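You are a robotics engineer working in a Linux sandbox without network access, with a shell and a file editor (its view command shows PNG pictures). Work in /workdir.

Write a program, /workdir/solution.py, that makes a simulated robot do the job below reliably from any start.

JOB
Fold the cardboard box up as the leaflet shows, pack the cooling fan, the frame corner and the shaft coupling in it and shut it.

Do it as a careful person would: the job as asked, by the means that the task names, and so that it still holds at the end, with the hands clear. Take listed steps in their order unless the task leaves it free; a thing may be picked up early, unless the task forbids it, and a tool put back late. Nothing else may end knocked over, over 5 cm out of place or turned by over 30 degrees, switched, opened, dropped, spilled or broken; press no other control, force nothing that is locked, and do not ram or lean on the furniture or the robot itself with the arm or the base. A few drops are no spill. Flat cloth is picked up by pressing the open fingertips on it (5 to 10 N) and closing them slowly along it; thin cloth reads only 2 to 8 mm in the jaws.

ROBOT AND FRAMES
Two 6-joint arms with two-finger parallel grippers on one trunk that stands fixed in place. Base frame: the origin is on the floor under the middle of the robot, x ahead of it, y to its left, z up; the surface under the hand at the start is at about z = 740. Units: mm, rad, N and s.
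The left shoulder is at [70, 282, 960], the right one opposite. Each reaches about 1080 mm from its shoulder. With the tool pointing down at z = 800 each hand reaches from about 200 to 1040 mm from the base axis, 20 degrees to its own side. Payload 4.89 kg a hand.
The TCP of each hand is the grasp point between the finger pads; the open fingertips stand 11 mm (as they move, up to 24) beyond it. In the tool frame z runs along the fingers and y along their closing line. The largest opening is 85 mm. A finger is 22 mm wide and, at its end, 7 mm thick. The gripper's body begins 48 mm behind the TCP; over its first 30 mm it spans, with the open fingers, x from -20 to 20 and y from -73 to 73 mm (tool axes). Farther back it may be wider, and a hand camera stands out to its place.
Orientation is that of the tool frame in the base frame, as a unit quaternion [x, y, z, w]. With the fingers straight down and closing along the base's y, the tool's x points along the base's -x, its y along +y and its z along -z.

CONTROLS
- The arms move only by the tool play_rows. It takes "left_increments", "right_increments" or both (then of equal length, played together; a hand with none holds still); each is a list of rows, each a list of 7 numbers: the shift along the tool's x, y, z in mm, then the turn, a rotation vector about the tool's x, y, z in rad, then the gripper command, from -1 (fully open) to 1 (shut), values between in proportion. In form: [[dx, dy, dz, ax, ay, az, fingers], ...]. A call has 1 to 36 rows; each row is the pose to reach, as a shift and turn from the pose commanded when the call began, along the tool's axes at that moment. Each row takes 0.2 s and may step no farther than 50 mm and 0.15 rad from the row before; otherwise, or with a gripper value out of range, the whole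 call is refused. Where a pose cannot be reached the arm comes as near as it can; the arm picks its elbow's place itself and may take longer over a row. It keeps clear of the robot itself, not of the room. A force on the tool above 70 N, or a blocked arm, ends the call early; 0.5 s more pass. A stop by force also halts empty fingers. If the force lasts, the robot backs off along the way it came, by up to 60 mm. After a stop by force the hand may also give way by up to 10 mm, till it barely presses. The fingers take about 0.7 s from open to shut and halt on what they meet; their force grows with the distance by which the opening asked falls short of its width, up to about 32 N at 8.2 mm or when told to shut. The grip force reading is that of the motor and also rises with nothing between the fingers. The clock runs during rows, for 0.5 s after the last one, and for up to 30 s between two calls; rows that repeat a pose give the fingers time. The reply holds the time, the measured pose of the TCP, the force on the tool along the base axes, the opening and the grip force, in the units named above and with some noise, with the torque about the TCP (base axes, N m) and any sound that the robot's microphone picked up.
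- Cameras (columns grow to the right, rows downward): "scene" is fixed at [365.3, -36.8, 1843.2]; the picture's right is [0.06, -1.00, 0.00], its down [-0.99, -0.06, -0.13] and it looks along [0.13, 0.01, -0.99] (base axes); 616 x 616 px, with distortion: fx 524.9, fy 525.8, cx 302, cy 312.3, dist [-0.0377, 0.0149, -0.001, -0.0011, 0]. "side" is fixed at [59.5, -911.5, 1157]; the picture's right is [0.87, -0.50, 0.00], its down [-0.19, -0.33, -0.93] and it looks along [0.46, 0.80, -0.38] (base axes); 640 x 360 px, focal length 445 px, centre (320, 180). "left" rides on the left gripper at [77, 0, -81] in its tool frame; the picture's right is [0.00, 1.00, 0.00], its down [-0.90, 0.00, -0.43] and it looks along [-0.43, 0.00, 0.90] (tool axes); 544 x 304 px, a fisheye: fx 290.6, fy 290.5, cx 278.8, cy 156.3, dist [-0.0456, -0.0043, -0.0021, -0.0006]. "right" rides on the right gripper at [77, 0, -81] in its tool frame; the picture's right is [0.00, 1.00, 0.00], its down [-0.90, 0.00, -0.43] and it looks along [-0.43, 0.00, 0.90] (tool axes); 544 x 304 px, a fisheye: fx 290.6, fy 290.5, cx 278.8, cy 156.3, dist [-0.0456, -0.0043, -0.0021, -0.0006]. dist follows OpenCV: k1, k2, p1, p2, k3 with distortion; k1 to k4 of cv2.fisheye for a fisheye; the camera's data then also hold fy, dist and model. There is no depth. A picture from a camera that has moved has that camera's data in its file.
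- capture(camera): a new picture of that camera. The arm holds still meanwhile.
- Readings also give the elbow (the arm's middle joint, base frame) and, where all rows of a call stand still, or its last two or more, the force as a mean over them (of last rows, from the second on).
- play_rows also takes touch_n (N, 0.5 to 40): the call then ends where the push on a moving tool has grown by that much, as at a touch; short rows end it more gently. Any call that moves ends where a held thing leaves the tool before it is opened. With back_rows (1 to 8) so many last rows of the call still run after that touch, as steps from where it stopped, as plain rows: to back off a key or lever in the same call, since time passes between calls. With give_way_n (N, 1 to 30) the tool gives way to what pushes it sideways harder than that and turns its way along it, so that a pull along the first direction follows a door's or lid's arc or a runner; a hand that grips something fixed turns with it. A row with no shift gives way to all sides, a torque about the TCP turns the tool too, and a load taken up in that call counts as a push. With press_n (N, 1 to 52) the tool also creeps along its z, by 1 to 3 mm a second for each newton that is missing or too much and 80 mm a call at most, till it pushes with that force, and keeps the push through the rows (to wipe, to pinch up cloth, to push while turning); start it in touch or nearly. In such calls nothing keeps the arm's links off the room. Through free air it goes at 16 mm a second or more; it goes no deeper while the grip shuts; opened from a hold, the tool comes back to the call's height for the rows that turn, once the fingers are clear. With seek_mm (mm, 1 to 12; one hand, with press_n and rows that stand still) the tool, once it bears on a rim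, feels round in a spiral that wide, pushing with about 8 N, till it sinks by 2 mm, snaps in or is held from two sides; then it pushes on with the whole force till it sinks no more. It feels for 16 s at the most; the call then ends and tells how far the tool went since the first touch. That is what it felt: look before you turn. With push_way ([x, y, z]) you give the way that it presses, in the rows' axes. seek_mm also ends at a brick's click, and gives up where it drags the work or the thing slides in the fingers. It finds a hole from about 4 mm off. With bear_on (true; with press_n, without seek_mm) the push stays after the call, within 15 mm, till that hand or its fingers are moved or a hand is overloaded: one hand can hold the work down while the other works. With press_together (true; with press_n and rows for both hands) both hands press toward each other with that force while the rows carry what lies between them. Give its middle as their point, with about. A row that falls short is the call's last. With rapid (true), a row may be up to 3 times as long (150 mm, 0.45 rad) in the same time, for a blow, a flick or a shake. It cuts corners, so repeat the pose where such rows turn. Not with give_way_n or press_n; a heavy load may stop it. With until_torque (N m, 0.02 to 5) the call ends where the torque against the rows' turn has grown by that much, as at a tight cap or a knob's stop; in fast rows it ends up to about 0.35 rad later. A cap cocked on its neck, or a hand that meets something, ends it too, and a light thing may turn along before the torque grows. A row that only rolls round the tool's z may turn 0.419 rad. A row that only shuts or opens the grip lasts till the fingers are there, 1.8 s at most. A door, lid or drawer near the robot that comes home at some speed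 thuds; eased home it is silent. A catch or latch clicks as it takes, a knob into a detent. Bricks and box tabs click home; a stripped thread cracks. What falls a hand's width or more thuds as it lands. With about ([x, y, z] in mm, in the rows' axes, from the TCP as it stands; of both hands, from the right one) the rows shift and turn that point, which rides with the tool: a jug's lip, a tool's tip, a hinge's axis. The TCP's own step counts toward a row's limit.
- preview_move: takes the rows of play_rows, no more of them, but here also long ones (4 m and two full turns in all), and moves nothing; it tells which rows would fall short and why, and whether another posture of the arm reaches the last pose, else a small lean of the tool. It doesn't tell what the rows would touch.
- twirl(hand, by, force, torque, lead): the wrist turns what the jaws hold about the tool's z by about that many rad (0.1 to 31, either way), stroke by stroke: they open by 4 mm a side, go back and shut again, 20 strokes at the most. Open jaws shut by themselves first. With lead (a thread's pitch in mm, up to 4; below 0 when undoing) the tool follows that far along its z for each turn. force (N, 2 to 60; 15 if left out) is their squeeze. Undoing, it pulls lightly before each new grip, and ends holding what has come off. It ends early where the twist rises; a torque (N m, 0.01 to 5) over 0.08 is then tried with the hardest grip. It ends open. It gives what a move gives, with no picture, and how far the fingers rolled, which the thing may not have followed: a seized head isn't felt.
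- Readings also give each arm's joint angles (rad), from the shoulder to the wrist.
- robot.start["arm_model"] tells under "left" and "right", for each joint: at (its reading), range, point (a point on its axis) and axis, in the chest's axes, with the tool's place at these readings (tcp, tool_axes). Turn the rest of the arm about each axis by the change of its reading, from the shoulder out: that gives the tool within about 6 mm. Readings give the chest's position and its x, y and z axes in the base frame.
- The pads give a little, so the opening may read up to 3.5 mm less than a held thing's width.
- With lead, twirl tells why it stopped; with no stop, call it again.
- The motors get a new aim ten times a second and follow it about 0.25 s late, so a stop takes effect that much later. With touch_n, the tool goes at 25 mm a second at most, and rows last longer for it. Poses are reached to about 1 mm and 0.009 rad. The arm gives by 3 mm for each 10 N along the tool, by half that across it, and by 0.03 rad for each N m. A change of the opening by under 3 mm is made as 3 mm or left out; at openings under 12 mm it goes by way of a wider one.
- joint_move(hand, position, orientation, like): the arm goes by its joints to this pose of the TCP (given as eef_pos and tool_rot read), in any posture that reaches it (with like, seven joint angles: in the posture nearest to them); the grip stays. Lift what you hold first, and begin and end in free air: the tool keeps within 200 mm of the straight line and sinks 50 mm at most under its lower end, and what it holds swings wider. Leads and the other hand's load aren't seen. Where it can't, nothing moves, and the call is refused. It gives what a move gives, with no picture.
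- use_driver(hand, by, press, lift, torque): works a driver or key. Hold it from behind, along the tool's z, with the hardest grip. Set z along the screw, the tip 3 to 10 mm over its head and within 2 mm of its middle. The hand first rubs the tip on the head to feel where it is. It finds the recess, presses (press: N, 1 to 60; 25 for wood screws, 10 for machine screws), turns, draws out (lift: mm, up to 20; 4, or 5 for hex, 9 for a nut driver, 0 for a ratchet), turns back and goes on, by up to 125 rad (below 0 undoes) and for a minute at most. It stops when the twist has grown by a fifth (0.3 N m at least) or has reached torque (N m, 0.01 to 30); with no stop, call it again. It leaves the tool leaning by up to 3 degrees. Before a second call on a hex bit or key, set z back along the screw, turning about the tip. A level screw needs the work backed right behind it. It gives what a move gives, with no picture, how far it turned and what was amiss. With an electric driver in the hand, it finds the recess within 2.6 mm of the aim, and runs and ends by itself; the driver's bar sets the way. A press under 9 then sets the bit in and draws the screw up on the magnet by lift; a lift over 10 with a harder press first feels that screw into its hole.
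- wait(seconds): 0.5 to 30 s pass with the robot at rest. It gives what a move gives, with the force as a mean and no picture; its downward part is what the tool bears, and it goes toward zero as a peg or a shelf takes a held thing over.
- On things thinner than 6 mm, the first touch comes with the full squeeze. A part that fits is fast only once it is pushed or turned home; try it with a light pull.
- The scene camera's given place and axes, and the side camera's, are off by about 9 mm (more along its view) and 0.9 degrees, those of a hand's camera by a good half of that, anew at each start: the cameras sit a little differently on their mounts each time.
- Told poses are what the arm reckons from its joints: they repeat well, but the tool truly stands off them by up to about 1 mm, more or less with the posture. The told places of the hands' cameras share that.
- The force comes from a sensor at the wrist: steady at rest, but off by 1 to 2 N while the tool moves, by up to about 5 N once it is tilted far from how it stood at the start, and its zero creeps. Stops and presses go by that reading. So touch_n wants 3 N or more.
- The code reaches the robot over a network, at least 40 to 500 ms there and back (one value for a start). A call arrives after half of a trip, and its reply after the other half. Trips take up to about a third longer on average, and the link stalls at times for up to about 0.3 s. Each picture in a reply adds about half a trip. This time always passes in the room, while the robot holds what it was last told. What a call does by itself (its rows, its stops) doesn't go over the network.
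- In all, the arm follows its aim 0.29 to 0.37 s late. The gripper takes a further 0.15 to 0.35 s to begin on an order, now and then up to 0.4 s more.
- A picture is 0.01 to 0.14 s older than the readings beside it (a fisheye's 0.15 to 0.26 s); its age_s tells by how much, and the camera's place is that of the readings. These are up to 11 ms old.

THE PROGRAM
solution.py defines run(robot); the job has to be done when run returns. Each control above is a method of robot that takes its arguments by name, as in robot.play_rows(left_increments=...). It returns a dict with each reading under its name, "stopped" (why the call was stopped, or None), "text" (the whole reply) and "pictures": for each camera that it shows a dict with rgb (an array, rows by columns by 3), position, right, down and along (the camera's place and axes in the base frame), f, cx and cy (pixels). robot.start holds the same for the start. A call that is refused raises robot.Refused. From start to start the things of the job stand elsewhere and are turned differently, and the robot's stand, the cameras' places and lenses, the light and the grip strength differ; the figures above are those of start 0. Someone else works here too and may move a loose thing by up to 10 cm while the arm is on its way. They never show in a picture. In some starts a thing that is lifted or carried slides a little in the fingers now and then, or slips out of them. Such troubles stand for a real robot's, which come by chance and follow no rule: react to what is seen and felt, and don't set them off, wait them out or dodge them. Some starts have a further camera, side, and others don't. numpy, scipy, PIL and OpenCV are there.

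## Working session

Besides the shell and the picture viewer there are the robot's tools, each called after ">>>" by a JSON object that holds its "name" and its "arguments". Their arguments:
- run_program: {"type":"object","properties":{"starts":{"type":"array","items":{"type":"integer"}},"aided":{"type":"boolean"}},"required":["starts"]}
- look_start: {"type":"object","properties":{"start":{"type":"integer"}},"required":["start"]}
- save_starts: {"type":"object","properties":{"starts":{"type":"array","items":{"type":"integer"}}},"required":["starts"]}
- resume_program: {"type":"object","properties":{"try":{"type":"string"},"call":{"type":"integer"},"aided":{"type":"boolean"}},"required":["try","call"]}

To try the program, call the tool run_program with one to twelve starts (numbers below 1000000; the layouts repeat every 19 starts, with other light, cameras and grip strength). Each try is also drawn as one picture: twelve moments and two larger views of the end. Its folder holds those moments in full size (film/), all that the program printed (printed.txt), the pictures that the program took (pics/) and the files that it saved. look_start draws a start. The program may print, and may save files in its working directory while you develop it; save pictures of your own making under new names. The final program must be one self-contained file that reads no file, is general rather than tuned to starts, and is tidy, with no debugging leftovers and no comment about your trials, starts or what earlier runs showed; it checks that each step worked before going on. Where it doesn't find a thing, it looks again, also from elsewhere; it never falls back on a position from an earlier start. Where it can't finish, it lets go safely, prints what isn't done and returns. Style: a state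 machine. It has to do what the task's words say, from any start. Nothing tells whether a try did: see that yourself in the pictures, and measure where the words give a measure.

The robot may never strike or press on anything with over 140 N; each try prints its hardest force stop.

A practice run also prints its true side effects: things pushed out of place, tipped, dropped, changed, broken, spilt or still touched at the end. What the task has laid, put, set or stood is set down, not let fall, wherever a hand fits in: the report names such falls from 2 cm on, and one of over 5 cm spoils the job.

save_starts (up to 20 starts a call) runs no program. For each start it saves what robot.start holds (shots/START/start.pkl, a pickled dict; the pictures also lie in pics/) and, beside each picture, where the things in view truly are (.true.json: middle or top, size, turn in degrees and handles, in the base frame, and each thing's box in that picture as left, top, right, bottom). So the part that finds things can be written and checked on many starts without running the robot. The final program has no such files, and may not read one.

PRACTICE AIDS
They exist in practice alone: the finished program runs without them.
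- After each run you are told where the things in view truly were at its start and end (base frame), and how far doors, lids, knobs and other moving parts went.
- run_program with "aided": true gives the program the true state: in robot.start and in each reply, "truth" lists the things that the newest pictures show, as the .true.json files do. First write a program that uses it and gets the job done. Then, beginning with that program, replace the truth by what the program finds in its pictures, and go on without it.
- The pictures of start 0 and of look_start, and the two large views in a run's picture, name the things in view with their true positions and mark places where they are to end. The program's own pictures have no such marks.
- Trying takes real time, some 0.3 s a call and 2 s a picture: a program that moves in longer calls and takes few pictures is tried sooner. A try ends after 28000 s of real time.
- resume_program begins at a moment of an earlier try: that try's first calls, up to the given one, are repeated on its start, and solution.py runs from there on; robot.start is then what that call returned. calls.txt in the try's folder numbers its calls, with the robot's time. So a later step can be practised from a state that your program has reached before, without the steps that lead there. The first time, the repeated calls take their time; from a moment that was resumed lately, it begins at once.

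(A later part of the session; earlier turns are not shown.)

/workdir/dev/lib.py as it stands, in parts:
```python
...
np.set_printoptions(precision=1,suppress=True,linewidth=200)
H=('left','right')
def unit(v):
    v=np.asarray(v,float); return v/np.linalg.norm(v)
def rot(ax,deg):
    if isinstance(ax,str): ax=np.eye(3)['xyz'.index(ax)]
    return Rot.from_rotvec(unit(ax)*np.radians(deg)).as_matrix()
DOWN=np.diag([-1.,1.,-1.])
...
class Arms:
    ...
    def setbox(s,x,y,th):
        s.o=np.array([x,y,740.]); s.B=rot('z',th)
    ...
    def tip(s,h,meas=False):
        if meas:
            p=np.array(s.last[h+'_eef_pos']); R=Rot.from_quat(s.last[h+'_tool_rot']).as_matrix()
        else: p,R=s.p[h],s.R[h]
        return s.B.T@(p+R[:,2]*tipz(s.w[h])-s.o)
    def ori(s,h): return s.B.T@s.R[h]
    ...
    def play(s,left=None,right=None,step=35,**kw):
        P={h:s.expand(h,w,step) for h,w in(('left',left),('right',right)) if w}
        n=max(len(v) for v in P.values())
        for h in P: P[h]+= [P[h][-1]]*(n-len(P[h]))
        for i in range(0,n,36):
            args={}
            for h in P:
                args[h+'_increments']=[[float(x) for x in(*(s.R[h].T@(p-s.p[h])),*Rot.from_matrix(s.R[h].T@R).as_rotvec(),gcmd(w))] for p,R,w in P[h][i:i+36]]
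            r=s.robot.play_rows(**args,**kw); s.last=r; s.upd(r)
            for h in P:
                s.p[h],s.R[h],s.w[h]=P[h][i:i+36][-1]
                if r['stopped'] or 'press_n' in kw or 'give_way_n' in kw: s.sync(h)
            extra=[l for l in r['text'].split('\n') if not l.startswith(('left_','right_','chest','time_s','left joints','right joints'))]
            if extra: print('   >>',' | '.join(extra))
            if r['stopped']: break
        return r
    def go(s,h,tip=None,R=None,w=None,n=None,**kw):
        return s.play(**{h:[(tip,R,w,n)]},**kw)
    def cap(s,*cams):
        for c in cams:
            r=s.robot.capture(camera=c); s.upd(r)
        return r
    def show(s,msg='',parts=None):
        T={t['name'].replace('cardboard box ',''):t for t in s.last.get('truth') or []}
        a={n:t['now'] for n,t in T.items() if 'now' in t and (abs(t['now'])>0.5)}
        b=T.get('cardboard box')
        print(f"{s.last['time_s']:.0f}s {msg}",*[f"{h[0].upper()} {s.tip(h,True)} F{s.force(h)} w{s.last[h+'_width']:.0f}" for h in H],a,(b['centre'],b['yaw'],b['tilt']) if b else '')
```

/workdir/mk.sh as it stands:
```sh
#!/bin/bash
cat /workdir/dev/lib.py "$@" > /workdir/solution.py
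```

```bash
cd /workdir; python3 - <<'EOF'
s=open('dev/lib.py').read()
s=s.replace("H=('left','right')\n","H=('left','right')\n_log=open('log.txt','w',buffering=1)\ndef print(*a):\n    _log.write(' '.join(str(x) for x in a)+'\\n')\n",1)
s=s.replace("if extra: print('   >>',' | '.join(extra))","if extra: print('   >>',' | '.join(extra).replace('the force on the tool changed by as much as was asked; the commanded pose now lies on the row\\'s line, as far along as the tool got','touch'))")
open('dev/lib.py','w').write(s)
EOF
cat > pr.sh <<'EOF'
#!/bin/bash
d=$(ls -d /workdir/runs/* | tail -${1:-1} | head -1); cat $d/log.txt; tail -5 $d/printed.txt
EOF
cat > dev/e1.py <<'EOF'
def run(robot):
    A=Arms(robot); A.setbox(424,-193.3,-0.8)
    RL=rot('x',-35)@DOWN
    A.play(left=[([100,250,200],DOWN,0),([0,45,40],RL,0),([-10,45,12],RL,0)],right=[([172,-20,200],DOWN,0),([172,-20,12],DOWN,0)])
    pw=[float(x) for x in A.R['left'].T@np.array([0,0,-1.])]
    r=A.go('left',None,n=12,press_n=35,bear_on=True,push_way=pw); A.show('held')
    def trial(name,pre,k,amax,da,zz=-1.2):
        A.play(right=[([175,-20,30],DOWN),([168,-20,3],DOWN),([166,-20,zz],DOWN,None,2),([162.5-pre,-20,zz],DOWN,None,3),(None,None,None,2)]); A.show(name)
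        r=162.5-pre-11-96.5
        for a0,a1 in zip(amax[:-1],amax[1:]):
            wp=[]
            for a in np.arange(a0+da,a1+.01,da):
                c=np.cos(np.radians(a)); s=np.sin(np.radians(a)); R=rot('y',-k*a)
                wp.append((np.array([96.5+r*c,-20,zz+r*s])+R@[11,0,0],R@DOWN))
            A.play(right=wp); A.show(f'  a{a1}')
    trial('V1',3,0,[0,9,12,15,18,21],3)
    trial('V2',3,1,[0,9,12,15,18,21],3)
    A.cap('side','right')
    trial('V3',3,-1,[0,9,12,15,18,21],3)
    trial('V4',3,0,[0,20,40,60],5)
    A.go('right',[170,-20,90]); A.show('off')
EOF
./mk.sh dev/e1.py
```

```text
(no output)
```

>>> {"name": "run_program", "arguments": {"starts": [0], "aided": true}}

```text
start 0: the program ran to its end; ended at 45 s after 27 calls; force stops 0; side effects: spares is still touched; picture: runs/005_start0/film.png
truly, at the start (base frame, mm): cardboard box middle [424.0, -193.0, 741.0], turned 179.0 degrees; cooling fan middle [617.0, 293.0, 758.0], turned -7.0 degrees; cardboard box inside top [424.0, -195.0, 743.0], turned 179.0 degrees; frame corner middle [598.0, 210.0, 762.0], turned -21.0 degrees; shaft coupling middle [578.0, 127.0, 763.0], turned -13.0 degrees; spares board middle [598.0, 210.0, 744.0], turned -13.0 degrees; cardboard box leaflet middle [814.0, -259.0, 873.0], turned -94.0 degrees; cardboard box left side middle [548.0, -195.0, 741.0], turned to 0.0 degrees (shut 90.0, open 0.0); cardboard box left back ear middle [546.0, -303.0, 741.0], turned to 0.0 degrees (shut 90.0, open 0.0); cardboard box left front ear middle [549.0, -88.0, 741.0], turned to -0.0 degrees (shut 90.0, open 0.0); cardboard box back wall middle [422.0, -303.0, 741.0], turned to -0.0 degrees (shut 90.0, open 0.0); cardboard box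 left lid wing middle [534.0, -412.0, 741.0], turned to 0.0 degrees (shut 90.0, open 0.0); cardboard box front wall middle [425.0, -84.0, 741.0], turned to -0.0 degrees (shut 90.0, open 0.0); printed cone middle [1010.0, 380.0, 775.0], turned -90.0 degrees; trial print middle [1030.0, 300.0, 785.0], turned -76.0 degrees; cardboard box wall top middle [426.0, -53.0, 741.0], turned to -0.0 degrees (shut 90.0, open 0.0)
truly, at the end (base frame, mm): cardboard box middle [424.0, -194.0, 741.0], turned 179.0 degrees; cooling fan middle [617.0, 293.0, 758.0], turned -7.0 degrees; cardboard box inside top [424.0, -196.0, 743.0], turned 179.0 degrees; frame corner middle [598.0, 210.0, 762.0], turned -21.0 degrees; shaft coupling middle [578.0, 127.0, 763.0], turned -13.0 degrees; cardboard box front wall middle [426.0, -85.0, 741.0], turned to 0.0 degrees (shut 90.0, open 0.0); cardboard box wall top middle [426.0, -54.0, 742.0], turned to -0.0 degrees (shut 90.0, open 0.0); cardboard box inner wall middle [427.0, -24.0, 742.0], turned to -0.0 degrees (shut 90.0, open 0.0); cardboard box left side middle [548.0, -196.0, 742.0], turned to 0.1 degrees (shut 90.0, open 0.0); cardboard box right front ear middle [302.0, -84.0, 742.0], turned to 0.0 degrees (shut 90.0, open 0.0); cardboard box right side middle [299.0, -192.0, 741.0], turned to 0.0 degrees (shut 90.0, open 0.0); cardboard box left front ear middle [550.0, -89.0, 742.0], turned to 0.0 degrees (shut 90.0, open 0.0); cardboard box left back ear middle [546.0, -304.0, 742.0], turned to 0.0 degrees (shut 90.0, open 0.0); cardboard box back wall middle [422.0, -303.0, 741.0], turned to 0.0 degrees (shut 90.0, open 0.0); cardboard box right back ear middle [298.0, -299.0, 742.0], turned to 0.0 degrees (shut 90.0, open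 0.0); cardboard box leaflet middle [814.0, -259.0, 873.0], turned -94.0 degrees
truly, parts that move: cardboard box left side turns from 90 (shut) to 0 (open) degrees: 0 at the start, 0 to 12.7 on the way, 0.1 at the end; cardboard box left back ear turns from 90 (shut) to 0 (open) degrees: 0 at the start, 0 to 0 on the way, 0 at the end; cardboard box left front ear turns from 90 (shut) to 0 (open) degrees: -0 at the start, -0 to -0 on the way, 0 at the end; cardboard box back wall turns from 90 (shut) to 0 (open) degrees: -0 at the start, -0 to -0 on the way, 0 at the end; cardboard box left lid wing turns from 90 (shut) to 0 (open) degrees: 0 at the start, 0 to 0 on the way, -0 at the end; cardboard box front wall turns from 90 (shut) to 0 (open) degrees: -0 at the start, -0 to -0 on the way, 0 at the end; cardboard box wall top turns from 90 (shut) to 0 (open) degrees: -0 at the start, -0 to -0 on the way, -0 at the end; cardboard box inner wall turns from 90 (shut) to 0 (open) degrees: -0 at the start, -0 to -0 on the way, -0 at the end
```

```bash
cd /workdir; ./pr.sh; ./mont.py -1 _ 2 900
```

```text
8s held L [-9.7 44.4  4.2] F[-5.7  5.5 35.1] w0 R [171.8 -19.7  12.3] F[ 0.5 -0.5 -0.1] w0 {} ([424.0, -194.0, 741.0], 179.0, 0)
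10s V1 L [-9.8 44.4  4.2] F[-5.8  5.1 35. ] w0 R [162.1 -19.7   0.3] F[ 7.5  0.1 -0.2] w0 {} ([424.0, -194.0, 741.0], 179.0, 0)
12s   a9 L [-9.8 44.3  4.2] F[-5.6  4.9 34.9] w0 R [161.2 -20.    8. ] F[ 8.8  0.5 -2.3] w0 {'left side': 8.1} ([424.0, -194.0, 741.0], 179.0, 0)
13s   a12 L [-9.8 44.3  4.2] F[-5.7  4.9 34.9] w0 R [160.9 -19.9  10.6] F[ 8.7  0.1 -2.2] w0 {'left side': 11.0} ([424.0, -194.0, 741.0], 179.0, 0)
14s   a15 L [-9.8 44.3  4.2] F[-6.   4.8 35.2] w0 R [160.4 -20.2  13. ] F[ 9.6  0.  -1.9] w0 {'left side': 12.7} ([424.0, -194.0, 741.0], 179.0, 0)
16s   a18 L [-9.8 44.2  4.2] F[-5.4  4.8 35.2] w0 R [156.9 -20.5  15.2] F[ 0.3  0.  -0.3] w0 {} ([424.0, -194.0, 741.0], 179.0, 0)
18s   a21 L [-9.7 44.2  4.2] F[-5.4  4.7 35.1] w0 R [156.5 -20.1  17.1] F[ 0.3 -0.2 -0.4] w0 {} ([424.0, -194.0, 741.0], 179.0, 0)
21s V2 L [-9.7 44.2  4.2] F[-5.   4.7 34.8] w0 R [162.  -20.3  -0.2] F[4.8 0.1 3.5] w0 {} ([424.0, -194.0, 741.0], 179.0, 0)
22s   a9 L [-9.7 44.2  4.2] F[-5.1  4.7 34.8] w0 R [161.9 -20.3   8.6] F[ 8.8  1.  -1.9] w0 {'left side': 6.8} ([424.0, -194.0, 741.0], 179.0, 0)
23s   a12 L [-9.7 44.1  4.2] F[-5.7  4.3 35.3] w0 R [161.3 -20.3  11.7] F[ 8.8 -1.3 -2.3] w0 {'left side': 9.5} ([424.0, -194.0, 741.0], 179.0, 0)
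24s   a15 L [-9.7 44.1  4.2] F[-5.3  4.2 34.7] w0 R [160.7 -20.3  14.5] F[ 8.1 -1.1 -2.1] w0 {'left side': 11.1} ([424.0, -194.0, 741.0], 179.0, 0)
25s   a18 L [-9.6 44.1  4.2] F[-4.7  4.2 34.8] w0 R [156.9 -20.1  18.3] F[ 0.8 -0.1 -0.6] w0 {} ([424.0, -194.0, 741.0], 179.0, 0)
26s   a21 L [-9.6 44.   4.2] F[-4.6  3.9 34.5] w0 R [156.2 -19.8  21.5] F[ 1.5 -0.8 -0.6] w0 {} ([424.0, -194.0, 741.0], 179.0, 0)
30s V3 L [-9.5 44.   4.2] F[-4.9  4.  34.9] w0 R [161.9 -20.    0.1] F[ 4.7 -0.   0.9] w0 {} ([424.0, -194.0, 741.0], 179.0, 0)
32s   a9 L [-9.6 44.   4.2] F[-5.   3.9 35. ] w0 R [161.3 -20.2   5.1] F[ 5.6  0.4 -1.6] w0 {'left side': 6.7} ([424.0, -194.0, 741.0], 179.0, 0)
33s   a12 L [-9.6 43.9  4.2] F[-5.2  3.4 35.3] w0 R [160.6 -20.5   7.8] F[ 7.5  0.8 -2.2] w0 {'left side': 9.8} ([424.0, -194.0, 741.0], 179.0, 0)
34s   a15 L [-9.6 43.9  4.2] F[-5.2  3.3 35.3] w0 R [160.2 -20.4   9.3] F[ 6.8  1.  -1.8] w0 {'left side': 11.5} ([424.0, -194.0, 741.0], 179.0, 0)
35s   a18 L [-9.5 43.9  4.2] F[-4.3  3.4 34.5] w0 R [156.9 -20.3  11.3] F[ 0.8 -0.2  0.2] w0 {} ([424.0, -194.0, 741.0], 179.0, 0)
36s   a21 L [-9.5 43.9  4.2] F[-5.1  3.2 35. ] w0 R [155.1 -20.   14. ] F[ 0.1 -0.1 -0.1] w0 {} ([424.0, -194.0, 741.0], 179.0, 0)
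39s V4 L [-9.4 43.8  4.2] F[-4.9  3.8 34.9] w0 R [161.9 -20.4   0.1] F[ 5.9 -0.5 -0.2] w0 {} ([424.0, -194.0, 741.0], 179.0, 0)
40s   a20 L [-9.4 43.8  4.2] F[-4.   3.1 34.2] w0 R [157.1 -20.4  16.6] F[ 1.  -0.1 -0.9] w0 {} ([424.0, -194.0, 741.0], 179.0, 0)
42s   a40 L [-9.4 43.8  4.2] F[-4.2  3.5 34.7] w0 R [147.8 -20.3  32.1] F[ 0.6 -0.2 -0.1] w0 {} ([424.0, -194.0, 741.0], 179.0, 0)
44s   a60 L [-9.4 43.8  4.2] F[-3.9  3.6 34.6] w0 R [133.7 -19.8  43.9] F[ 0.6 -0.1 -0.5] w0 {} ([424.0, -194.0, 741.0], 179.0, 0)
45s off L [-9.4 43.8  4.2] F[-4.6  3.3 35.1] w0 R [170.  -19.6  90.9] F[ 0.2  0.  -0.4] w0 {} ([424.0, -194.0, 741.0], 179.0, 0)
/workdir/runs/005_start0 2
```

```bash
cd /workdir; cat > dev/e1.py <<'EOF'
def run(robot):
    A=Arms(robot); A.setbox(424,-193.3,-0.8)
    RL=rot('x',-35)@DOWN
    R0=rot('y',6)@rot('z',90)@DOWN
    W=40
    A.play(left=[([100,250,200],DOWN,0),([0,45,40],RL,0),([-20,55,12],RL,0)],right=[([150,-20,200],R0,W),([150,-20,30],R0,W)])
    pw=[float(x) for x in A.R['left'].T@np.array([0,0,-1.])]
    r=A.go('left',None,n=12,press_n=40,bear_on=True,push_way=pw); A.show('held')
    def pose(x,z,phi):
        R=rot('y',phi); return (np.array([x,-20,z])-R@[W/2,0,0],R@rot('z',90)@DOWN,W)
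    def trial(name,pre,k,amax,da,zz=-.5):
        A.play(right=[pose(175,30,6),pose(160,4,6),pose(156,zz,6)+(2,),pose(151.5-pre,zz,6)+(3,),(None,None,None,2)]); A.show(name)
        r=151.5-pre-96.5
        for a0,a1 in zip(amax[:-1],amax[1:]):
            wp=[]
            for a in np.arange(a0+da,a1+.01,da):
                c=np.cos(np.radians(a)); s=np.sin(np.radians(a))
                wp.append(pose(96.5+r*c,zz+r*s,6-k*a))
            A.play(right=wp+[(None,None,None,3)]); A.show(f'  a{a1}')
    trial('V1',4,0,[0,9,12,15,18,21,27,33,42],3)
    A.cap('side','right')
    A.play(right=[pose(165,45,6)]); A.show('off')
    trial('V2',7,0,[0,9,12,15,18,21,27,33,42],3)
    A.play(right=[pose(165,45,6)]); A.show('off')
    A.cap('side','right')
EOF
./mk.sh dev/e1.py
```

```text
(no output)
```

>>> {"name": "run_program", "arguments": {"starts": [0], "aided": true}}

```text
start 0: the program ran to its end; ended at 46 s after 26 calls; force stops 0; side effects: spares is still touched; picture: runs/006_start0/film.png
truly, at the start (base frame, mm): cardboard box middle [424.0, -193.0, 741.0], turned 179.0 degrees; cooling fan middle [617.0, 293.0, 758.0], turned -7.0 degrees; cardboard box inside top [424.0, -195.0, 743.0], turned 179.0 degrees; frame corner middle [598.0, 210.0, 762.0], turned -21.0 degrees; shaft coupling middle [578.0, 127.0, 763.0], turned -13.0 degrees; spares board middle [598.0, 210.0, 744.0], turned -13.0 degrees; cardboard box leaflet middle [814.0, -259.0, 873.0], turned -94.0 degrees; cardboard box left side middle [548.0, -195.0, 741.0], turned to 0.0 degrees (shut 90.0, open 0.0); cardboard box left back ear middle [546.0, -303.0, 741.0], turned to 0.0 degrees (shut 90.0, open 0.0); cardboard box left front ear middle [549.0, -88.0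, 741.0], turned to -0.0 degrees (shut 90.0, open 0.0); cardboard box back wall middle [422.0, -303.0, 741.0], turned to -0.0 degrees (shut 90.0, open 0.0); cardboard box left lid wing middle [534.0, -412.0, 741.0], turned to 0.0 degrees (shut 90.0, open 0.0); cardboard box front wall middle [425.0, -84.0, 741.0], turned to -0.0 degrees (shut 90.0, open 0.0); printed cone middle [1010.0, 380.0, 775.0], turned -90.0 degrees; trial print middle [1030.0, 300.0, 785.0], turned -76.0 degrees; cardboard box wall top middle [426.0, -53.0, 741.0], turned to -0.0 degrees (shut 90.0, open 0.0)
truly, at the end (base frame, mm): cardboard box middle [423.0, -194.0, 741.0], turned 179.0 degrees; cooling fan middle [617.0, 293.0, 758.0], turned -7.0 degrees; cardboard box inside top [423.0, -196.0, 743.0], turned 179.0 degrees; frame corner middle [598.0, 210.0, 762.0], turned -21.0 degrees; shaft coupling middle [578.0, 127.0, 763.0], turned -13.0 degrees; cardboard box front wall middle [425.0, -85.0, 741.0], turned to 0.1 degrees (shut 90.0, open 0.0); cardboard box left side middle [546.0, -197.0, 749.0], turned to 15.2 degrees (shut 90.0, open 0.0); cardboard box wall top middle [426.0, -54.0, 742.0], turned to -0.0 degrees (shut 90.0, open 0.0); cardboard box inner wall middle [427.0, -24.0, 742.0], turned to -0.0 degrees (shut 90.0, open 0.0); cardboard box left back ear middle [543.0, -304.0, 749.0], turned to -0.0 degrees (shut 90.0, open 0.0); cardboard box right front ear middle [301.0, -84.0, 742.0], turned to 0.0 degrees (shut 90.0, open 0.0); cardboard box right side middle [299.0, -191.0, 742.0], turned to 0.0 degrees (shut 90.0, open 0.0); cardboard box left front ear middle [548.0, -89.0, 749.0], turned to 0.0 degrees (shut 90.0, open 0.0); cardboard box back wall middle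 [420.0, -303.0, 741.0], turned to 0.0 degrees (shut 90.0, open 0.0); cardboard box right back ear middle [296.0, -299.0, 742.0], turned to 0.0 degrees (shut 90.0, open 0.0); cardboard box left lid wing middle [531.0, -413.0, 742.0], turned to -0.0 degrees (shut 90.0, open 0.0)
truly, parts that move: cardboard box left side turns from 90 (shut) to 0 (open) degrees: 0 at the start, 0 to 38.9 on the way, 15.2 at the end; cardboard box left back ear turns from 90 (shut) to 0 (open) degrees: 0 at the start, 0 to 0 on the way, -0 at the end; cardboard box left front ear turns from 90 (shut) to 0 (open) degrees: -0 at the start, -0 to -0 on the way, 0 at the end; cardboard box back wall turns from 90 (shut) to 0 (open) degrees: -0 at the start, -0 to -0 on the way, 0 at the end; cardboard box left lid wing turns from 90 (shut) to 0 (open) degrees: 0 at the start, 0 to 0 on the way, -0 at the end; cardboard box front wall turns from 90 (shut) to 0 (open) degrees: -0 at the start, -0 to 0.1 on the way, 0.1 at the end; cardboard box wall top turns from 90 (shut) to 0 (open) degrees: -0 at the start, -0 to -0 on the way, -0 at the end; cardboard box inner wall turns from 90 (shut) to 0 (open) degrees: -0 at the start, -0 to -0 on the way, -0 at the end
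```

```bash
cd /workdir; ./pr.sh; ./mont.py -1 _ 2 800
```

```text
8s held L [-19.9  54.9   4.1] F[-5.8  4.5 38.8] w0 R [149.9 -19.2  30.6] F[ 0.2 -0.8  0.6] w41 {} ([424.0, -194.0, 741.0], 179.0, 0)
11s V1 L [-19.8  54.8   4.1] F[-5.7  4.6 38.6] w0 R [129.9 -19.8   2.4] F[ 8.1 -0.3  0.1] w42 {} ([424.0, -194.0, 741.0], 179.0, 0)
13s   a9 L [-19.8  54.8   4.1] F[-5.7  4.3 38.8] w0 R [129.1 -20.3   9.6] F[ 7.7  0.  -1.6] w42 {'left side': 8.0} ([424.0, -194.0, 741.0], 179.0, 0)
14s   a12 L [-19.8  54.8   4.1] F[-5.8  4.  38.6] w0 R [128.6 -20.1  12.6] F[ 7.8  0.  -2. ] w42 {'left side': 10.7} ([424.0, -194.0, 741.0], 179.0, 0)
16s   a15 L [-19.8  54.7   4.1] F[-6.   4.1 38.7] w0 R [128.  -20.   15.1] F[ 7.4 -0.5 -2. ] w41 {'left side': 12.9} ([424.0, -194.0, 741.0], 179.0, 0)
18s   a18 L [-19.8  54.7   4.1] F[-6.   4.1 38.8] w0 R [127.  -20.2  17.3] F[ 8.8  0.3 -2. ] w42 {'left side': 15.4} ([423.0, -194.0, 741.0], 179.0, 0)
19s   a21 L [-19.8  54.6   4.1] F[-5.4  3.9 38.6] w0 R [124.3 -20.2  20.1] F[ 0.4  0.1 -0.3] w41 {} ([423.0, -194.0, 741.0], 179.0, 0)
21s   a27 L [-19.8  54.6   4.1] F[-5.4  3.8 38.5] w0 R [121.9 -20.   24.9] F[ 0.5 -0.2 -0.4] w41 {} ([424.0, -194.0, 741.0], 179.0, 0)
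23s   a33 L [-19.7  54.6   4.1] F[-5.1  3.6 38.4] w0 R [119.  -19.9  29.9] F[ 0.1 -0.4 -0.5] w41 {} ([424.0, -194.0, 741.0], 179.0, 0)
25s   a42 L [-19.7  54.6   4.1] F[-5.1  3.8 38.5] w0 R [114.3 -19.9  36.2] F[ 0.5 -0.4 -0.4] w41 {} ([424.0, -194.0, 741.0], 179.0, 0)
27s off L [-19.7  54.6   4.1] F[-4.9  3.3 38.2] w0 R [144.5 -20.   47.5] F[ 0.1  0.  -0.4] w41 {} ([424.0, -194.0, 741.0], 179.0, 0)
30s V2 L [-19.7  54.5   4.1] F[-5.3  3.3 38.4] w0 R [128.8 -20.2   3. ] F[13.2  0.3  0.1] w42 {'left side': 1.2} ([423.0, -194.0, 741.0], 179.0, 0)
32s   a9 L [-19.7  54.5   4.1] F[-5.6  3.6 38.8] w0 R [128.2 -20.3  10.3] F[12.4 -2.5 -0.9] w42 {'left side': 8.9} ([423.0, -194.0, 741.0], 179.0, 0)
33s   a12 L [-19.8  54.5   4.1] F[-5.7  3.4 38.7] w0 R [127.7 -20.4  12.7] F[11.9 -2.3 -0.9] w42 {'left side': 11.4} ([423.0, -194.0, 741.0], 179.0, 0)
35s   a15 L [-19.8  54.5   4.1] F[-5.5  3.5 38.8] w0 R [127.1 -20.7  15.1] F[12.  -2.2 -1.2] w42 {'left side': 13.8} ([423.0, -194.0, 741.0], 179.0, 0)
37s   a18 L [-19.9  54.4   4.1] F[-5.9  3.6 39. ] w0 R [126.  -20.7  17.6] F[12.8 -2.5 -0.5] w42 {'left side': 16.5} ([423.0, -194.0, 741.0], 179.0, 0)
38s   a21 L [-20.   54.4   4.1] F[-5.9  3.2 38.8] w0 R [125.5 -20.7  19.8] F[12.4 -3.  -0.5] w42 {'left side': 18.9} ([423.0, -194.0, 741.0], 179.0, 0)
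40s   a27 L [-20.   54.4   4.1] F[-6.   3.3 38.8] w0 R [123.3 -20.6  24.4] F[11.6 -2.4  0.4] w42 {'left side': 24.6} ([423.0, -194.0, 741.0], 179.0, 0)
42s   a33 L [-20.   54.4   4.1] F[-6.   3.2 38.8] w0 R [120.9 -20.7  29.3] F[10.8 -1.9  1.1] w42 {'left side': 30.2} ([423.0, -194.0, 741.0], 179.0, 0)
44s   a42 L [-19.8  54.4   4.1] F[-5.8  3.2 38.5] w0 R [116.  -20.6  36.2] F[10.2 -2.   2.6] w42 {'left side': 38.9} ([423.0, -194.0, 741.0], 179.0, 0)
46s off L [-19.8  54.4   4.1] F[-5.9  3.1 38.7] w0 R [144.4 -19.1  47.5] F[ 0.2 -0.4 -0.5] w41 {'left side': 15.2} ([423.0, -194.0, 741.0], 179.0, 0)
/workdir/runs/006_start0 4
```

View /workdir/tmp/a.png

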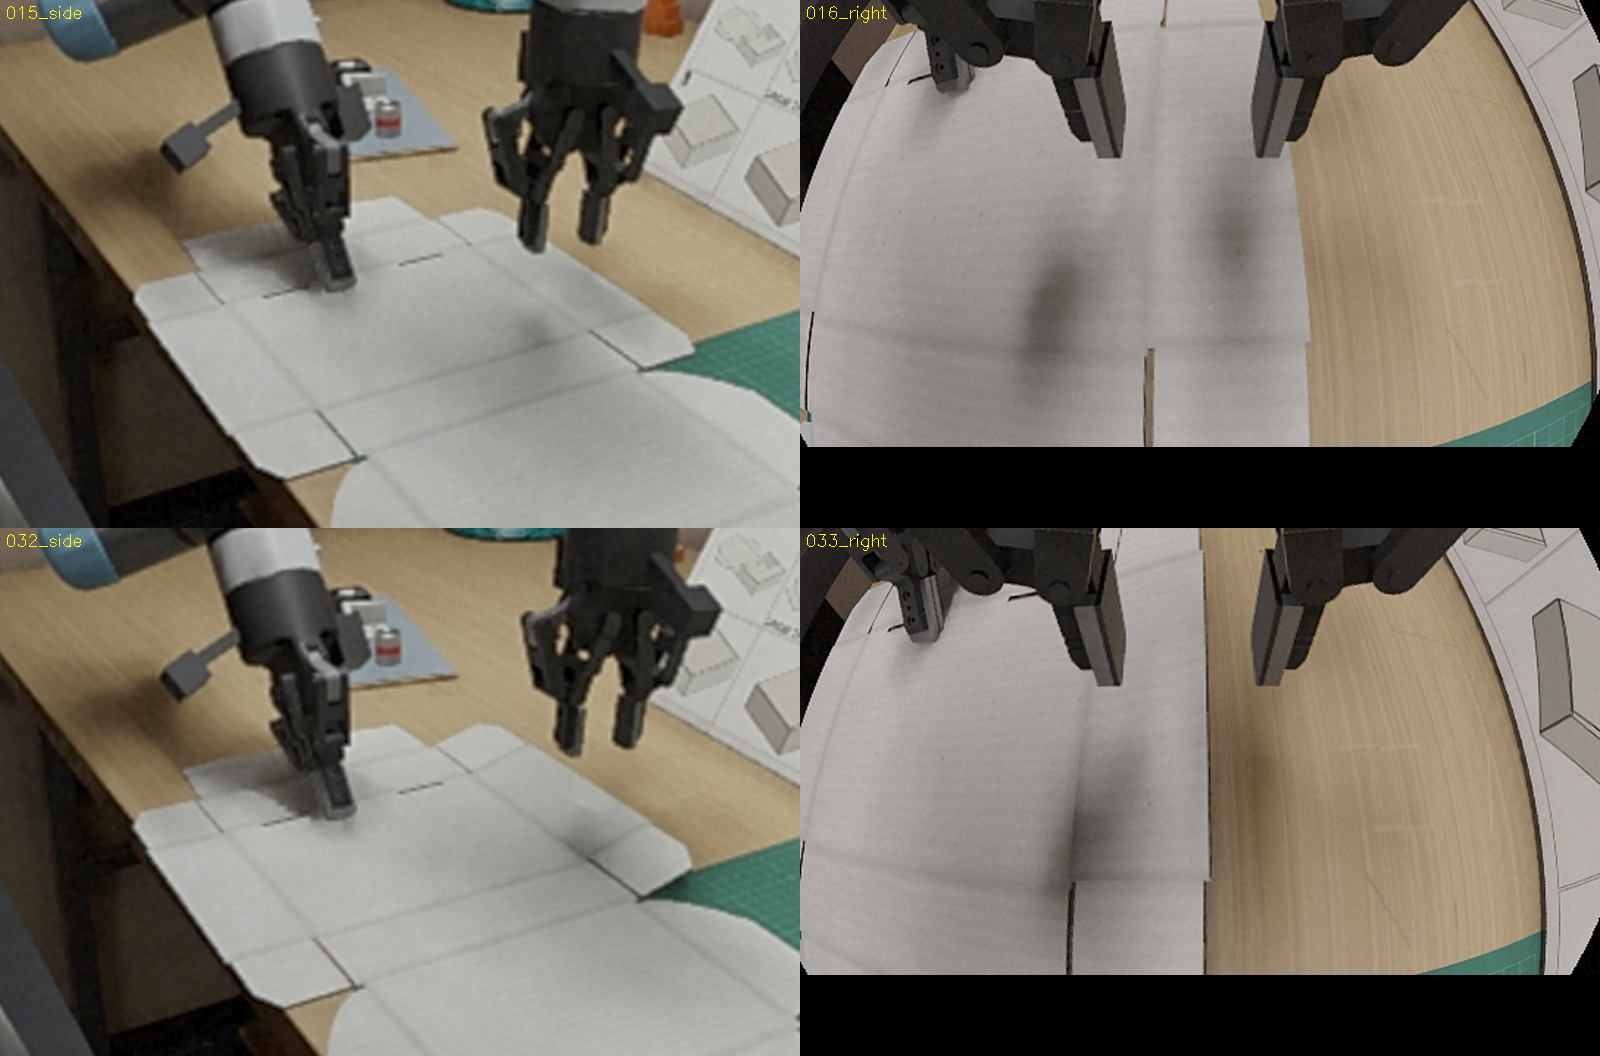

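```bash
cd /workdir; cat >> dev/lib.py <<'EOF'
def cs(a): return np.cos(np.radians(a)),np.sin(np.radians(a))
ZZ=np.array([0,0,1.])
def hold(A,h,n=35):
    pw=[float(x) for x in A.R[h].T@np.array([0,0,-1.])]
    return A.go(h,None,n=10,press_n=n,bear_on=True,push_way=pw)
def lean(u,deg):
    # body of the tool displaced towards u
    return rot(np.cross(ZZ,u),deg)
STILL=(None,None,None,3)
EOF
cat > dev/e1.py <<'EOF'
def run(robot):
    A=Arms(robot); A.setbox(472,-186.2,-6.4)
    RL=rot('x',-35)@DOWN
    W=30
    RR=rot('z',90)@DOWN
    A.play(left=[([100,250,200],DOWN,0),([0,45,40],RL,0),([-10,50,12],RL,0)],right=[([150,-20,200],RR,W),([150,-20,30],RR,W)])
    hold(A,'left',42); A.show('held')
    for s in (1,-1):
        u=np.array([s,0,0.]); Y=-20
        def pose(x,z,phi=0):
            R=lean(u,phi); return (u*x+[0,Y,z]-R@u*W/2,R@RR,W)
        pre=8.5; zz=-.8; r=55-pre
        A.play(right=[pose(165,90),pose(165,30,8),pose(160,4,8),pose(156,zz,8)+(2,),pose(96.5+r,zz,8)+(4,),STILL]); A.show('pre')
        A.play(right=[pose(96.5+r*cs(a)[0],zz+r*cs(a)[1],8) for a in range(5,61,5)]); A.show('lifted')
        A.play(right=[pose(135,46,8),pose(152,35,4),pose(152,15)]); A.show('off')
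        def at(a):
            c,sn=cs(a)
            if a<=90: return pose(96.5+55.5*c+1.5*sn,1.5+55.5*sn-15)
            return pose(96.5+40*c+1.5*sn,1.5+40*sn-1.5*c)
        A.play(right=[at(a) for a in range(35,91,5)]+[STILL]); A.show('at 90')
        A.play(right=[pose(130,42),STILL]); A.show('off')
        if s==1:
            A.play(right=[at(90),STILL]); A.show('at 90')
            for k in range(3):
                A.last=robot.wait(seconds=5); A.show('wait')
            A.play(right=[pose(130,42),STILL]); A.show('off')
            A.last=robot.wait(seconds=10); A.show('wait')
        for b in (105,115,122):
            A.play(right=[at(a) for a in np.linspace(90,b,5)]+[STILL]); A.show(f'at {b}')
            A.play(right=[at(90),pose(120,42),STILL]); A.show('off')
        A.play(right=[pose(120,90)])
        A.cap('side','scene')
EOF
./mk.sh dev/e1.py
```

```text
(no output)
```

>>> {"name": "run_program", "arguments": {"starts": [5], "aided": true}}

```text
start 5: the program ran to its end; ended at 109 s after 36 calls; force stops 0; side effects: spares is still touched; picture: runs/007_start5/film.png
truly, at the start (base frame, mm): cardboard box middle [472.0, -186.0, 741.0], turned 174.0 degrees; cooling fan middle [669.0, 101.0, 758.0], turned -134.0 degrees; cardboard box inside top [472.0, -188.0, 743.0], turned 174.0 degrees; frame corner middle [613.0, 166.0, 762.0], turned -148.0 degrees; shaft coupling middle [558.0, 231.0, 763.0], turned -140.0 degrees; cardboard box left back ear middle [584.0, -307.0, 741.0], turned to 0.0 degrees (shut 90.0, open 0.0); cardboard box leaflet middle [812.0, -261.0, 873.0], turned -103.0 degrees; cardboard box left side middle [596.0, -200.0, 741.0], turned to 0.0 degrees (shut 90.0, open 0.0); cardboard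 box left lid wing middle [561.0, -414.0, 741.0], turned to 0.0 degrees (shut 90.0, open 0.0); cardboard box back wall middle [460.0, -294.0, 741.0], turned to -0.0 degrees (shut 90.0, open 0.0); spares board middle [613.0, 166.0, 744.0], turned -140.0 degrees; cardboard box lid middle [449.0, -398.0, 741.0], turned to 0.0 degrees (shut 90.0, open 0.0); cardboard box left front ear middle [608.0, -93.0, 741.0], turned to -0.0 degrees (shut 90.0, open 0.0); cardboard box lid flap middle [437.0, -497.0, 741.0], turned to 0.0 degrees (shut 90.0, open 0.0); cardboard box front wall middle [485.0, -77.0, 741.0], turned to -0.0 degrees (shut 90.0, open 0.0); cardboard box right back ear middle [337.0, -279.0, 741.0], turned to 0.0 degrees (shut 90.0, open 0.0)
truly, at the end (base frame, mm): cardboard box middle [476.0, -187.0, 741.0], turned 174.0 degrees; cooling fan middle [669.0, 101.0, 758.0], turned -134.0 degrees; cardboard box inside top [476.0, -188.0, 743.0], turned 174.0 degrees; frame corner middle [613.0, 166.0, 762.0], turned -148.0 degrees; shaft coupling middle [558.0, 231.0, 763.0], turned -140.0 degrees; cardboard box front wall middle [487.0, -78.0, 742.0], turned to 0.1 degrees (shut 90.0, open 0.0); cardboard box wall top middle [491.0, -47.0, 742.0], turned to -0.0 degrees (shut 90.0, open 0.0); cardboard box right side middle [360.0, -174.0, 760.0], turned to 42.7 degrees (shut 90.0, open 0.0); cardboard box inner wall middle [494.0, -17.0, 742.0], turned to -0.0 degrees (shut 90.0, open 0.0); cardboard box right front ear middle [371.0, -67.0, 760.0], turned to 0.0 degrees (shut 90.0, open 0.0); cardboard box left front ear middle [595.0, -91.0, 766.0], turned to 0.0 degrees (shut 90.0, open 0.0); cardboard box right back ear middle [348.0, -281.0,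 760.0], turned to 0.0 degrees (shut 90.0, open 0.0); cardboard box left side middle [583.0, -198.0, 767.0], turned to 65.0 degrees (shut 90.0, open 0.0); cardboard box back wall middle [464.0, -295.0, 742.0], turned to 0.0 degrees (shut 90.0, open 0.0); cardboard box left back ear middle [572.0, -305.0, 766.0], turned to -0.0 degrees (shut 90.0, open 0.0); cardboard box right lid wing middle [340.0, -390.0, 742.0], turned to 0.0 degrees (shut 90.0, open 0.0)
truly, parts that move: cardboard box left back ear turns from 90 (shut) to 0 (open) degrees: 0 at the start, 0 to 0 on the way, -0 at the end; cardboard box left side turns from 90 (shut) to 0 (open) degrees: 0 at the start, 0 to 118.6 on the way, 65 at the end; cardboard box left lid wing turns from 90 (shut) to 0 (open) degrees: 0 at the start, 0 to 0 on the way, -0 at the end; cardboard box back wall turns from 90 (shut) to 0 (open) degrees: -0 at the start, -0 to 0.1 on the way, 0 at the end; cardboard box lid turns from 90 (shut) to 0 (open) degrees: 0 at the start, 0 to 0 on the way, -0 at the end; cardboard box left front ear turns from 90 (shut) to 0 (open) degrees: -0 at the start, -0 to -0 on the way, 0 at the end; cardboard box lid flap turns from 90 (shut) to 0 (open) degrees: 0 at the start, 0 to 0 on the way, 0 at the end; cardboard box front wall turns from 90 (shut) to 0 (open) degrees: -0 at the start, -0 to 0.1 on the way, 0.1 at the end
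```

```bash
cd /workdir; ./pr.sh; ./mont.py -1 _ 2 700
```

```text
8s held L [-9.5 49.7  4.2] F[-6.7  3.9 41.9] w0 R [149.6 -20.   30.6] F[-0.   0.1  0. ] w30 {} ([473.0, -186.0, 741.0], 174.0, 0)
12s pre L [-9.4 49.7  4.2] F[-6.9  3.8 42.3] w0 R [134.1 -19.7   3.5] F[14.7 -1.  -0.1] w33 {'left side': 1.4} ([473.0, -186.0, 741.0], 174.0, 0)
15s lifted L [-9.5 49.6  4.2] F[-6.5  3.3 41.9] w0 R [110.3 -20.1  47.1] F[10.7 -1.   9. ] w32 {'left side': 55.3} ([472.0, -186.0, 741.0], 173.0, 0)
18s off L [-9.4 49.5  4.2] F[-6.1  3.2 41.6] w0 R [136.9 -19.9  15.3] F[-0.4 -0.2  0.2] w30 {'left side': 24.4} ([472.0, -186.0, 741.0], 173.0, 0)
22s at 90 L [-9.3 49.5  4.2] F[-6.1  3.1 41.8] w0 R [ 84.6 -19.7  42.9] F[2.7 0.3 1.5] w31 {'left side': 87.4} ([472.0, -186.0, 741.0], 173.0, 0)
24s off L [-9.2 49.5  4.2] F[-6.5  2.9 41.6] w0 R [115.4 -20.1  41.6] F[ 0.2 -0.4  0.1] w30 {'left side': 52.6} ([472.0, -186.0, 741.0], 173.0, 0)
26s at 90 L [-9.2 49.4  4.2] F[-6.1  2.6 41.5] w0 R [ 84.3 -19.9  42.3] F[ 3.  -0.5  1.5] w31 {'left side': 87.7} ([472.0, -186.0, 741.0], 173.0, 0)
32s wait L [-9.1 49.4  4.2] F[-5.6  2.6 41.4] w0 R [ 84.1 -19.9  42.2] F[ 2.8 -0.8  1.1] w31 {'left side': 87.9} ([473.0, -186.0, 741.0], 173.0, 0)
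38s wait L [-8.8 49.3  4.4] F[-5.1  2.5 41.6] w0 R [ 84.1 -20.1  42.2] F[ 2.6 -0.9  1.2] w31 {'left side': 88.0} ([473.0, -186.0, 741.0], 173.0, 0)
44s wait L [-8.7 49.3  4.4] F[-5.1  2.4 41.5] w0 R [ 84.1 -20.1  42.1] F[ 2.8 -0.8  1.3] w31 {'left side': 88.1} ([473.0, -186.0, 741.0], 173.0, 0)
46s off L [-8.7 49.2  4.4] F[-4.4  2.4 41.2] w0 R [114.6 -19.6  41.7] F[ 0.1 -0.4  0.3] w30 {'left side': 53.9} ([473.0, -186.0, 741.0], 173.0, 0)
57s wait L [-8.4 49.1  4.4] F[-3.9  2.4 41. ] w0 R [114.7 -19.6  41.7] F[ 0.4 -0.5  0.2] w30 {'left side': 53.9} ([473.0, -186.0, 741.0], 173.0, 0)
59s at 105 L [-8.3 49.2  4.4] F[-4.   2.1 41. ] w0 R [ 73.8 -20.   40.8] F[2.8 0.3 1.8] w31 {'left side': 101.9} ([473.0, -186.0, 741.0], 173.0, 0)
61s off L [-8.3 49.2  4.4] F[-3.8  1.9 41.3] w0 R [105.5 -19.7  41.4] F[0.  0.5 0.3] w30 {'left side': 65.4} ([473.0, -186.0, 741.0], 173.0, 0)
64s at 115 L [-8.3 49.2  4.4] F[-3.5  2.  40.9] w0 R [ 67.  -20.1  39.2] F[1.9 1.  2.7] w31 {'left side': 111.5} ([473.0, -186.0, 741.0], 173.0, 0)
66s off L [-8.1 49.2  4.4] F[-3.5  1.9 41.1] w0 R [105.5 -20.1  41.6] F[-0.2 -0.   0.2] w30 {'left side': 65.4} ([473.0, -187.0, 741.0], 173.0, 0)
69s at 122 L [-8.1 49.2  4.4] F[-3.4  1.6 40.9] w0 R [ 62.3 -19.9  36.9] F[1.9 0.2 3.2] w31 {'left side': 118.6} ([473.0, -187.0, 741.0], 173.0, 0)
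71s off L [-8.1 49.1  4.4] F[-3.5  1.4 41.1] w0 R [105.3 -20.   41.9] F[ 0.  -0.1  0.2] w30 {'left side': 65.6} ([473.0, -187.0, 741.0], 173.0, 0)
79s pre L [-8.2 49.1  4.3] F[-1.7  1.  40.1] w0 R [-133.6  -19.5    1.9] F[-16.3  -1.1   9.7] w33 {'left side': 65.1} ([473.0, -187.0, 741.0], 173.0, 0)
84s lifted L [-6.3 49.1  4.4] F[ 2.3  2.  41.6] w0 R [-110.3  -20.9   44.2] F[-17.7  -5.3  15.6] w34 {'right side': 50.6, 'left side': 65.0} ([476.0, -187.0, 741.0], 174.0, 0)
85s off L [-6.2 49.1  4.4] F[ 1.8  2.1 42.2] w0 R [-137.   -19.6   14.1] F[-0.3 -0.1  0.4] w30 {'right side': 22.6, 'left side': 65.0} ([476.0, -187.0, 741.0], 174.0, 0)
89s at 90 L [-6.2 49.1  4.4] F[ 2.   2.5 42.4] w0 R [-83.9 -19.5  41.6] F[-3.5 -0.3  1.5] w31 {'right side': 84.6, 'left side': 65.0} ([476.0, -187.0, 741.0], 174.0, 0)
91s off L [-6.2 49.1  4.4] F[ 2.2  2.6 42.5] w0 R [-114.9  -19.7   40.7] F[ 0.  -0.1  0.7] w30 {'right side': 42.7, 'left side': 65.0} ([476.0, -187.0, 741.0], 174.0, 0)
94s at 105 L [-6.2 49.1  4.4] F[ 2.   2.2 42.2] w0 R [-71.9 -19.4  39.9] F[-0.5  0.  -0.1] w30 {'right side': 42.7, 'left side': 65.0} ([476.0, -187.0, 741.0], 174.0, 0)
96s off L [-6.2 49.   4.4] F[ 1.8  2.5 42.2] w0 R [-104.3  -19.9   40.9] F[-0.1  0.1  0.1] w30 {'right side': 42.7, 'left side': 65.0} ([476.0, -187.0, 741.0], 174.0, 0)
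99s at 115 L [-6.2 49.   4.4] F[ 1.9  2.1 42.3] w0 R [-65.4 -19.7  38.1] F[-0.5 -0.2 -0.1] w30 {'right side': 42.7, 'left side': 65.0} ([476.0, -187.0, 741.0], 174.0, 0)
101s off L [-6.2 49.   4.4] F[ 2.1  1.9 42.4] w0 R [-104.4  -20.3   41.3] F[-0.3 -0.1  0.2] w30 {'right side': 42.7, 'left side': 65.0} ([476.0, -187.0, 741.0], 174.0, 0)
104s at 122 L [-6.2 49.   4.4] F[ 2.1  1.8 42.1] w0 R [-61.4 -19.6  35.2] F[-0.5 -0.3  0.4] w30 {'right side': 42.7, 'left side': 65.0} ([476.0, -187.0, 741.0], 174.0, 0)
106s off L [-6.2 49.   4.4] F[ 1.9  2.  42.4] w0 R [-104.1  -19.9   41.5] F[ 0.2 -0.1  0.2] w30 {'right side': 42.7, 'left side': 65.0} ([476.0, -187.0, 741.0], 174.0, 0)
/workdir/runs/007_start5 4
```

View /workdir/tmp/a.png

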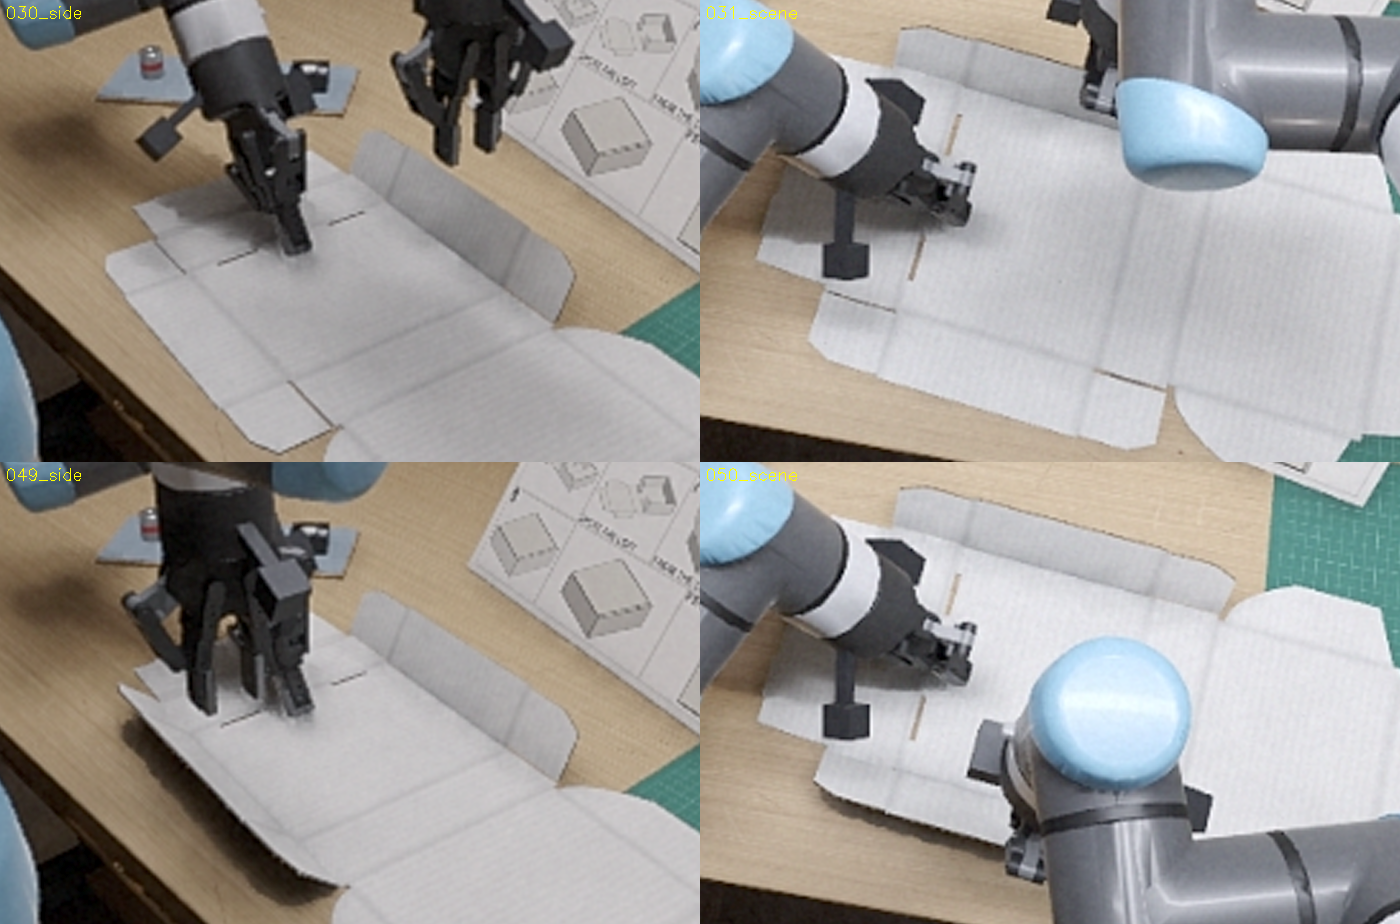

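```bash
cd /workdir; cat > dev/e1.py <<'EOF'
def way(A,h,v): return [float(x) for x in A.ori(h).T@unit(v)]
def run(robot):
    A=Arms(robot); A.setbox(472.5,-186.2,-6.4)
    RL=rot('x',-35)@DOWN
    A.play(left=[([100,250,200],DOWN,0),([0,45,40],RL,0),([0,50,12],RL,0)],right=[([150,-30,200],DOWN,0),([150,-30,30],DOWN,0)])
    hold(A,'left',42); A.show('held')
    for s in (1,-1):
        u=np.array([s,0,0.]); Y=-30
        def pose(x,z): return (u*(x+11)+[0,Y,z],DOWN,0)
        A.play(right=[pose(158,90),pose(158,6)]); 
        A.play(right=[pose(158,-4)],touch_n=3,step=2); A.show('table'); z0=A.tip('right',True)[2]
        A.play(right=[pose(158,z0)+(8,)],press_n=14,push_way=way(A,'right',-u)); A.show('pre')
        x0=A.tip('right',True)@u-11; z0=A.tip('right',True)[2]; r=55
        A.play(right=[pose(x0-r+r*cs(a)[0],z0+r*cs(a)[1]) for a in range(4,53,4)],press_n=14,push_way=way(A,'right',-u)); A.show('lifted')
        A.play(right=[pose(140,50),pose(156,40),pose(156,10)]); A.show('off')
        def at(a):
            c,sn=cs(a)
            if a<=90: return pose(96.5+55.5*c+1.5*sn,1.5+55.5*sn-12)
            return pose(96.5+44*c+1.5*sn,1.5+44*sn-1.5*c)
        A.play(right=[at(a) for a in range(30,91,10)]+[STILL]); A.show('at 90')
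        for b in ((130,145,155,162,168,175) if s==1 else (162,)):
            A.play(right=[at(a) for a in np.linspace(90,b,8)]+[STILL]); A.show(f'at {b}')
            A.play(right=[at(a) for a in np.linspace(b,90,6)]+[pose(130,46),STILL]); A.show('off')
            if A.T['left side' if s==1 else 'right side']['now']>88: break
        A.play(right=[pose(130,90)])
        A.cap('side','scene'); A.show()
EOF
./mk.sh dev/e1.py
```

```text
(no output)
```

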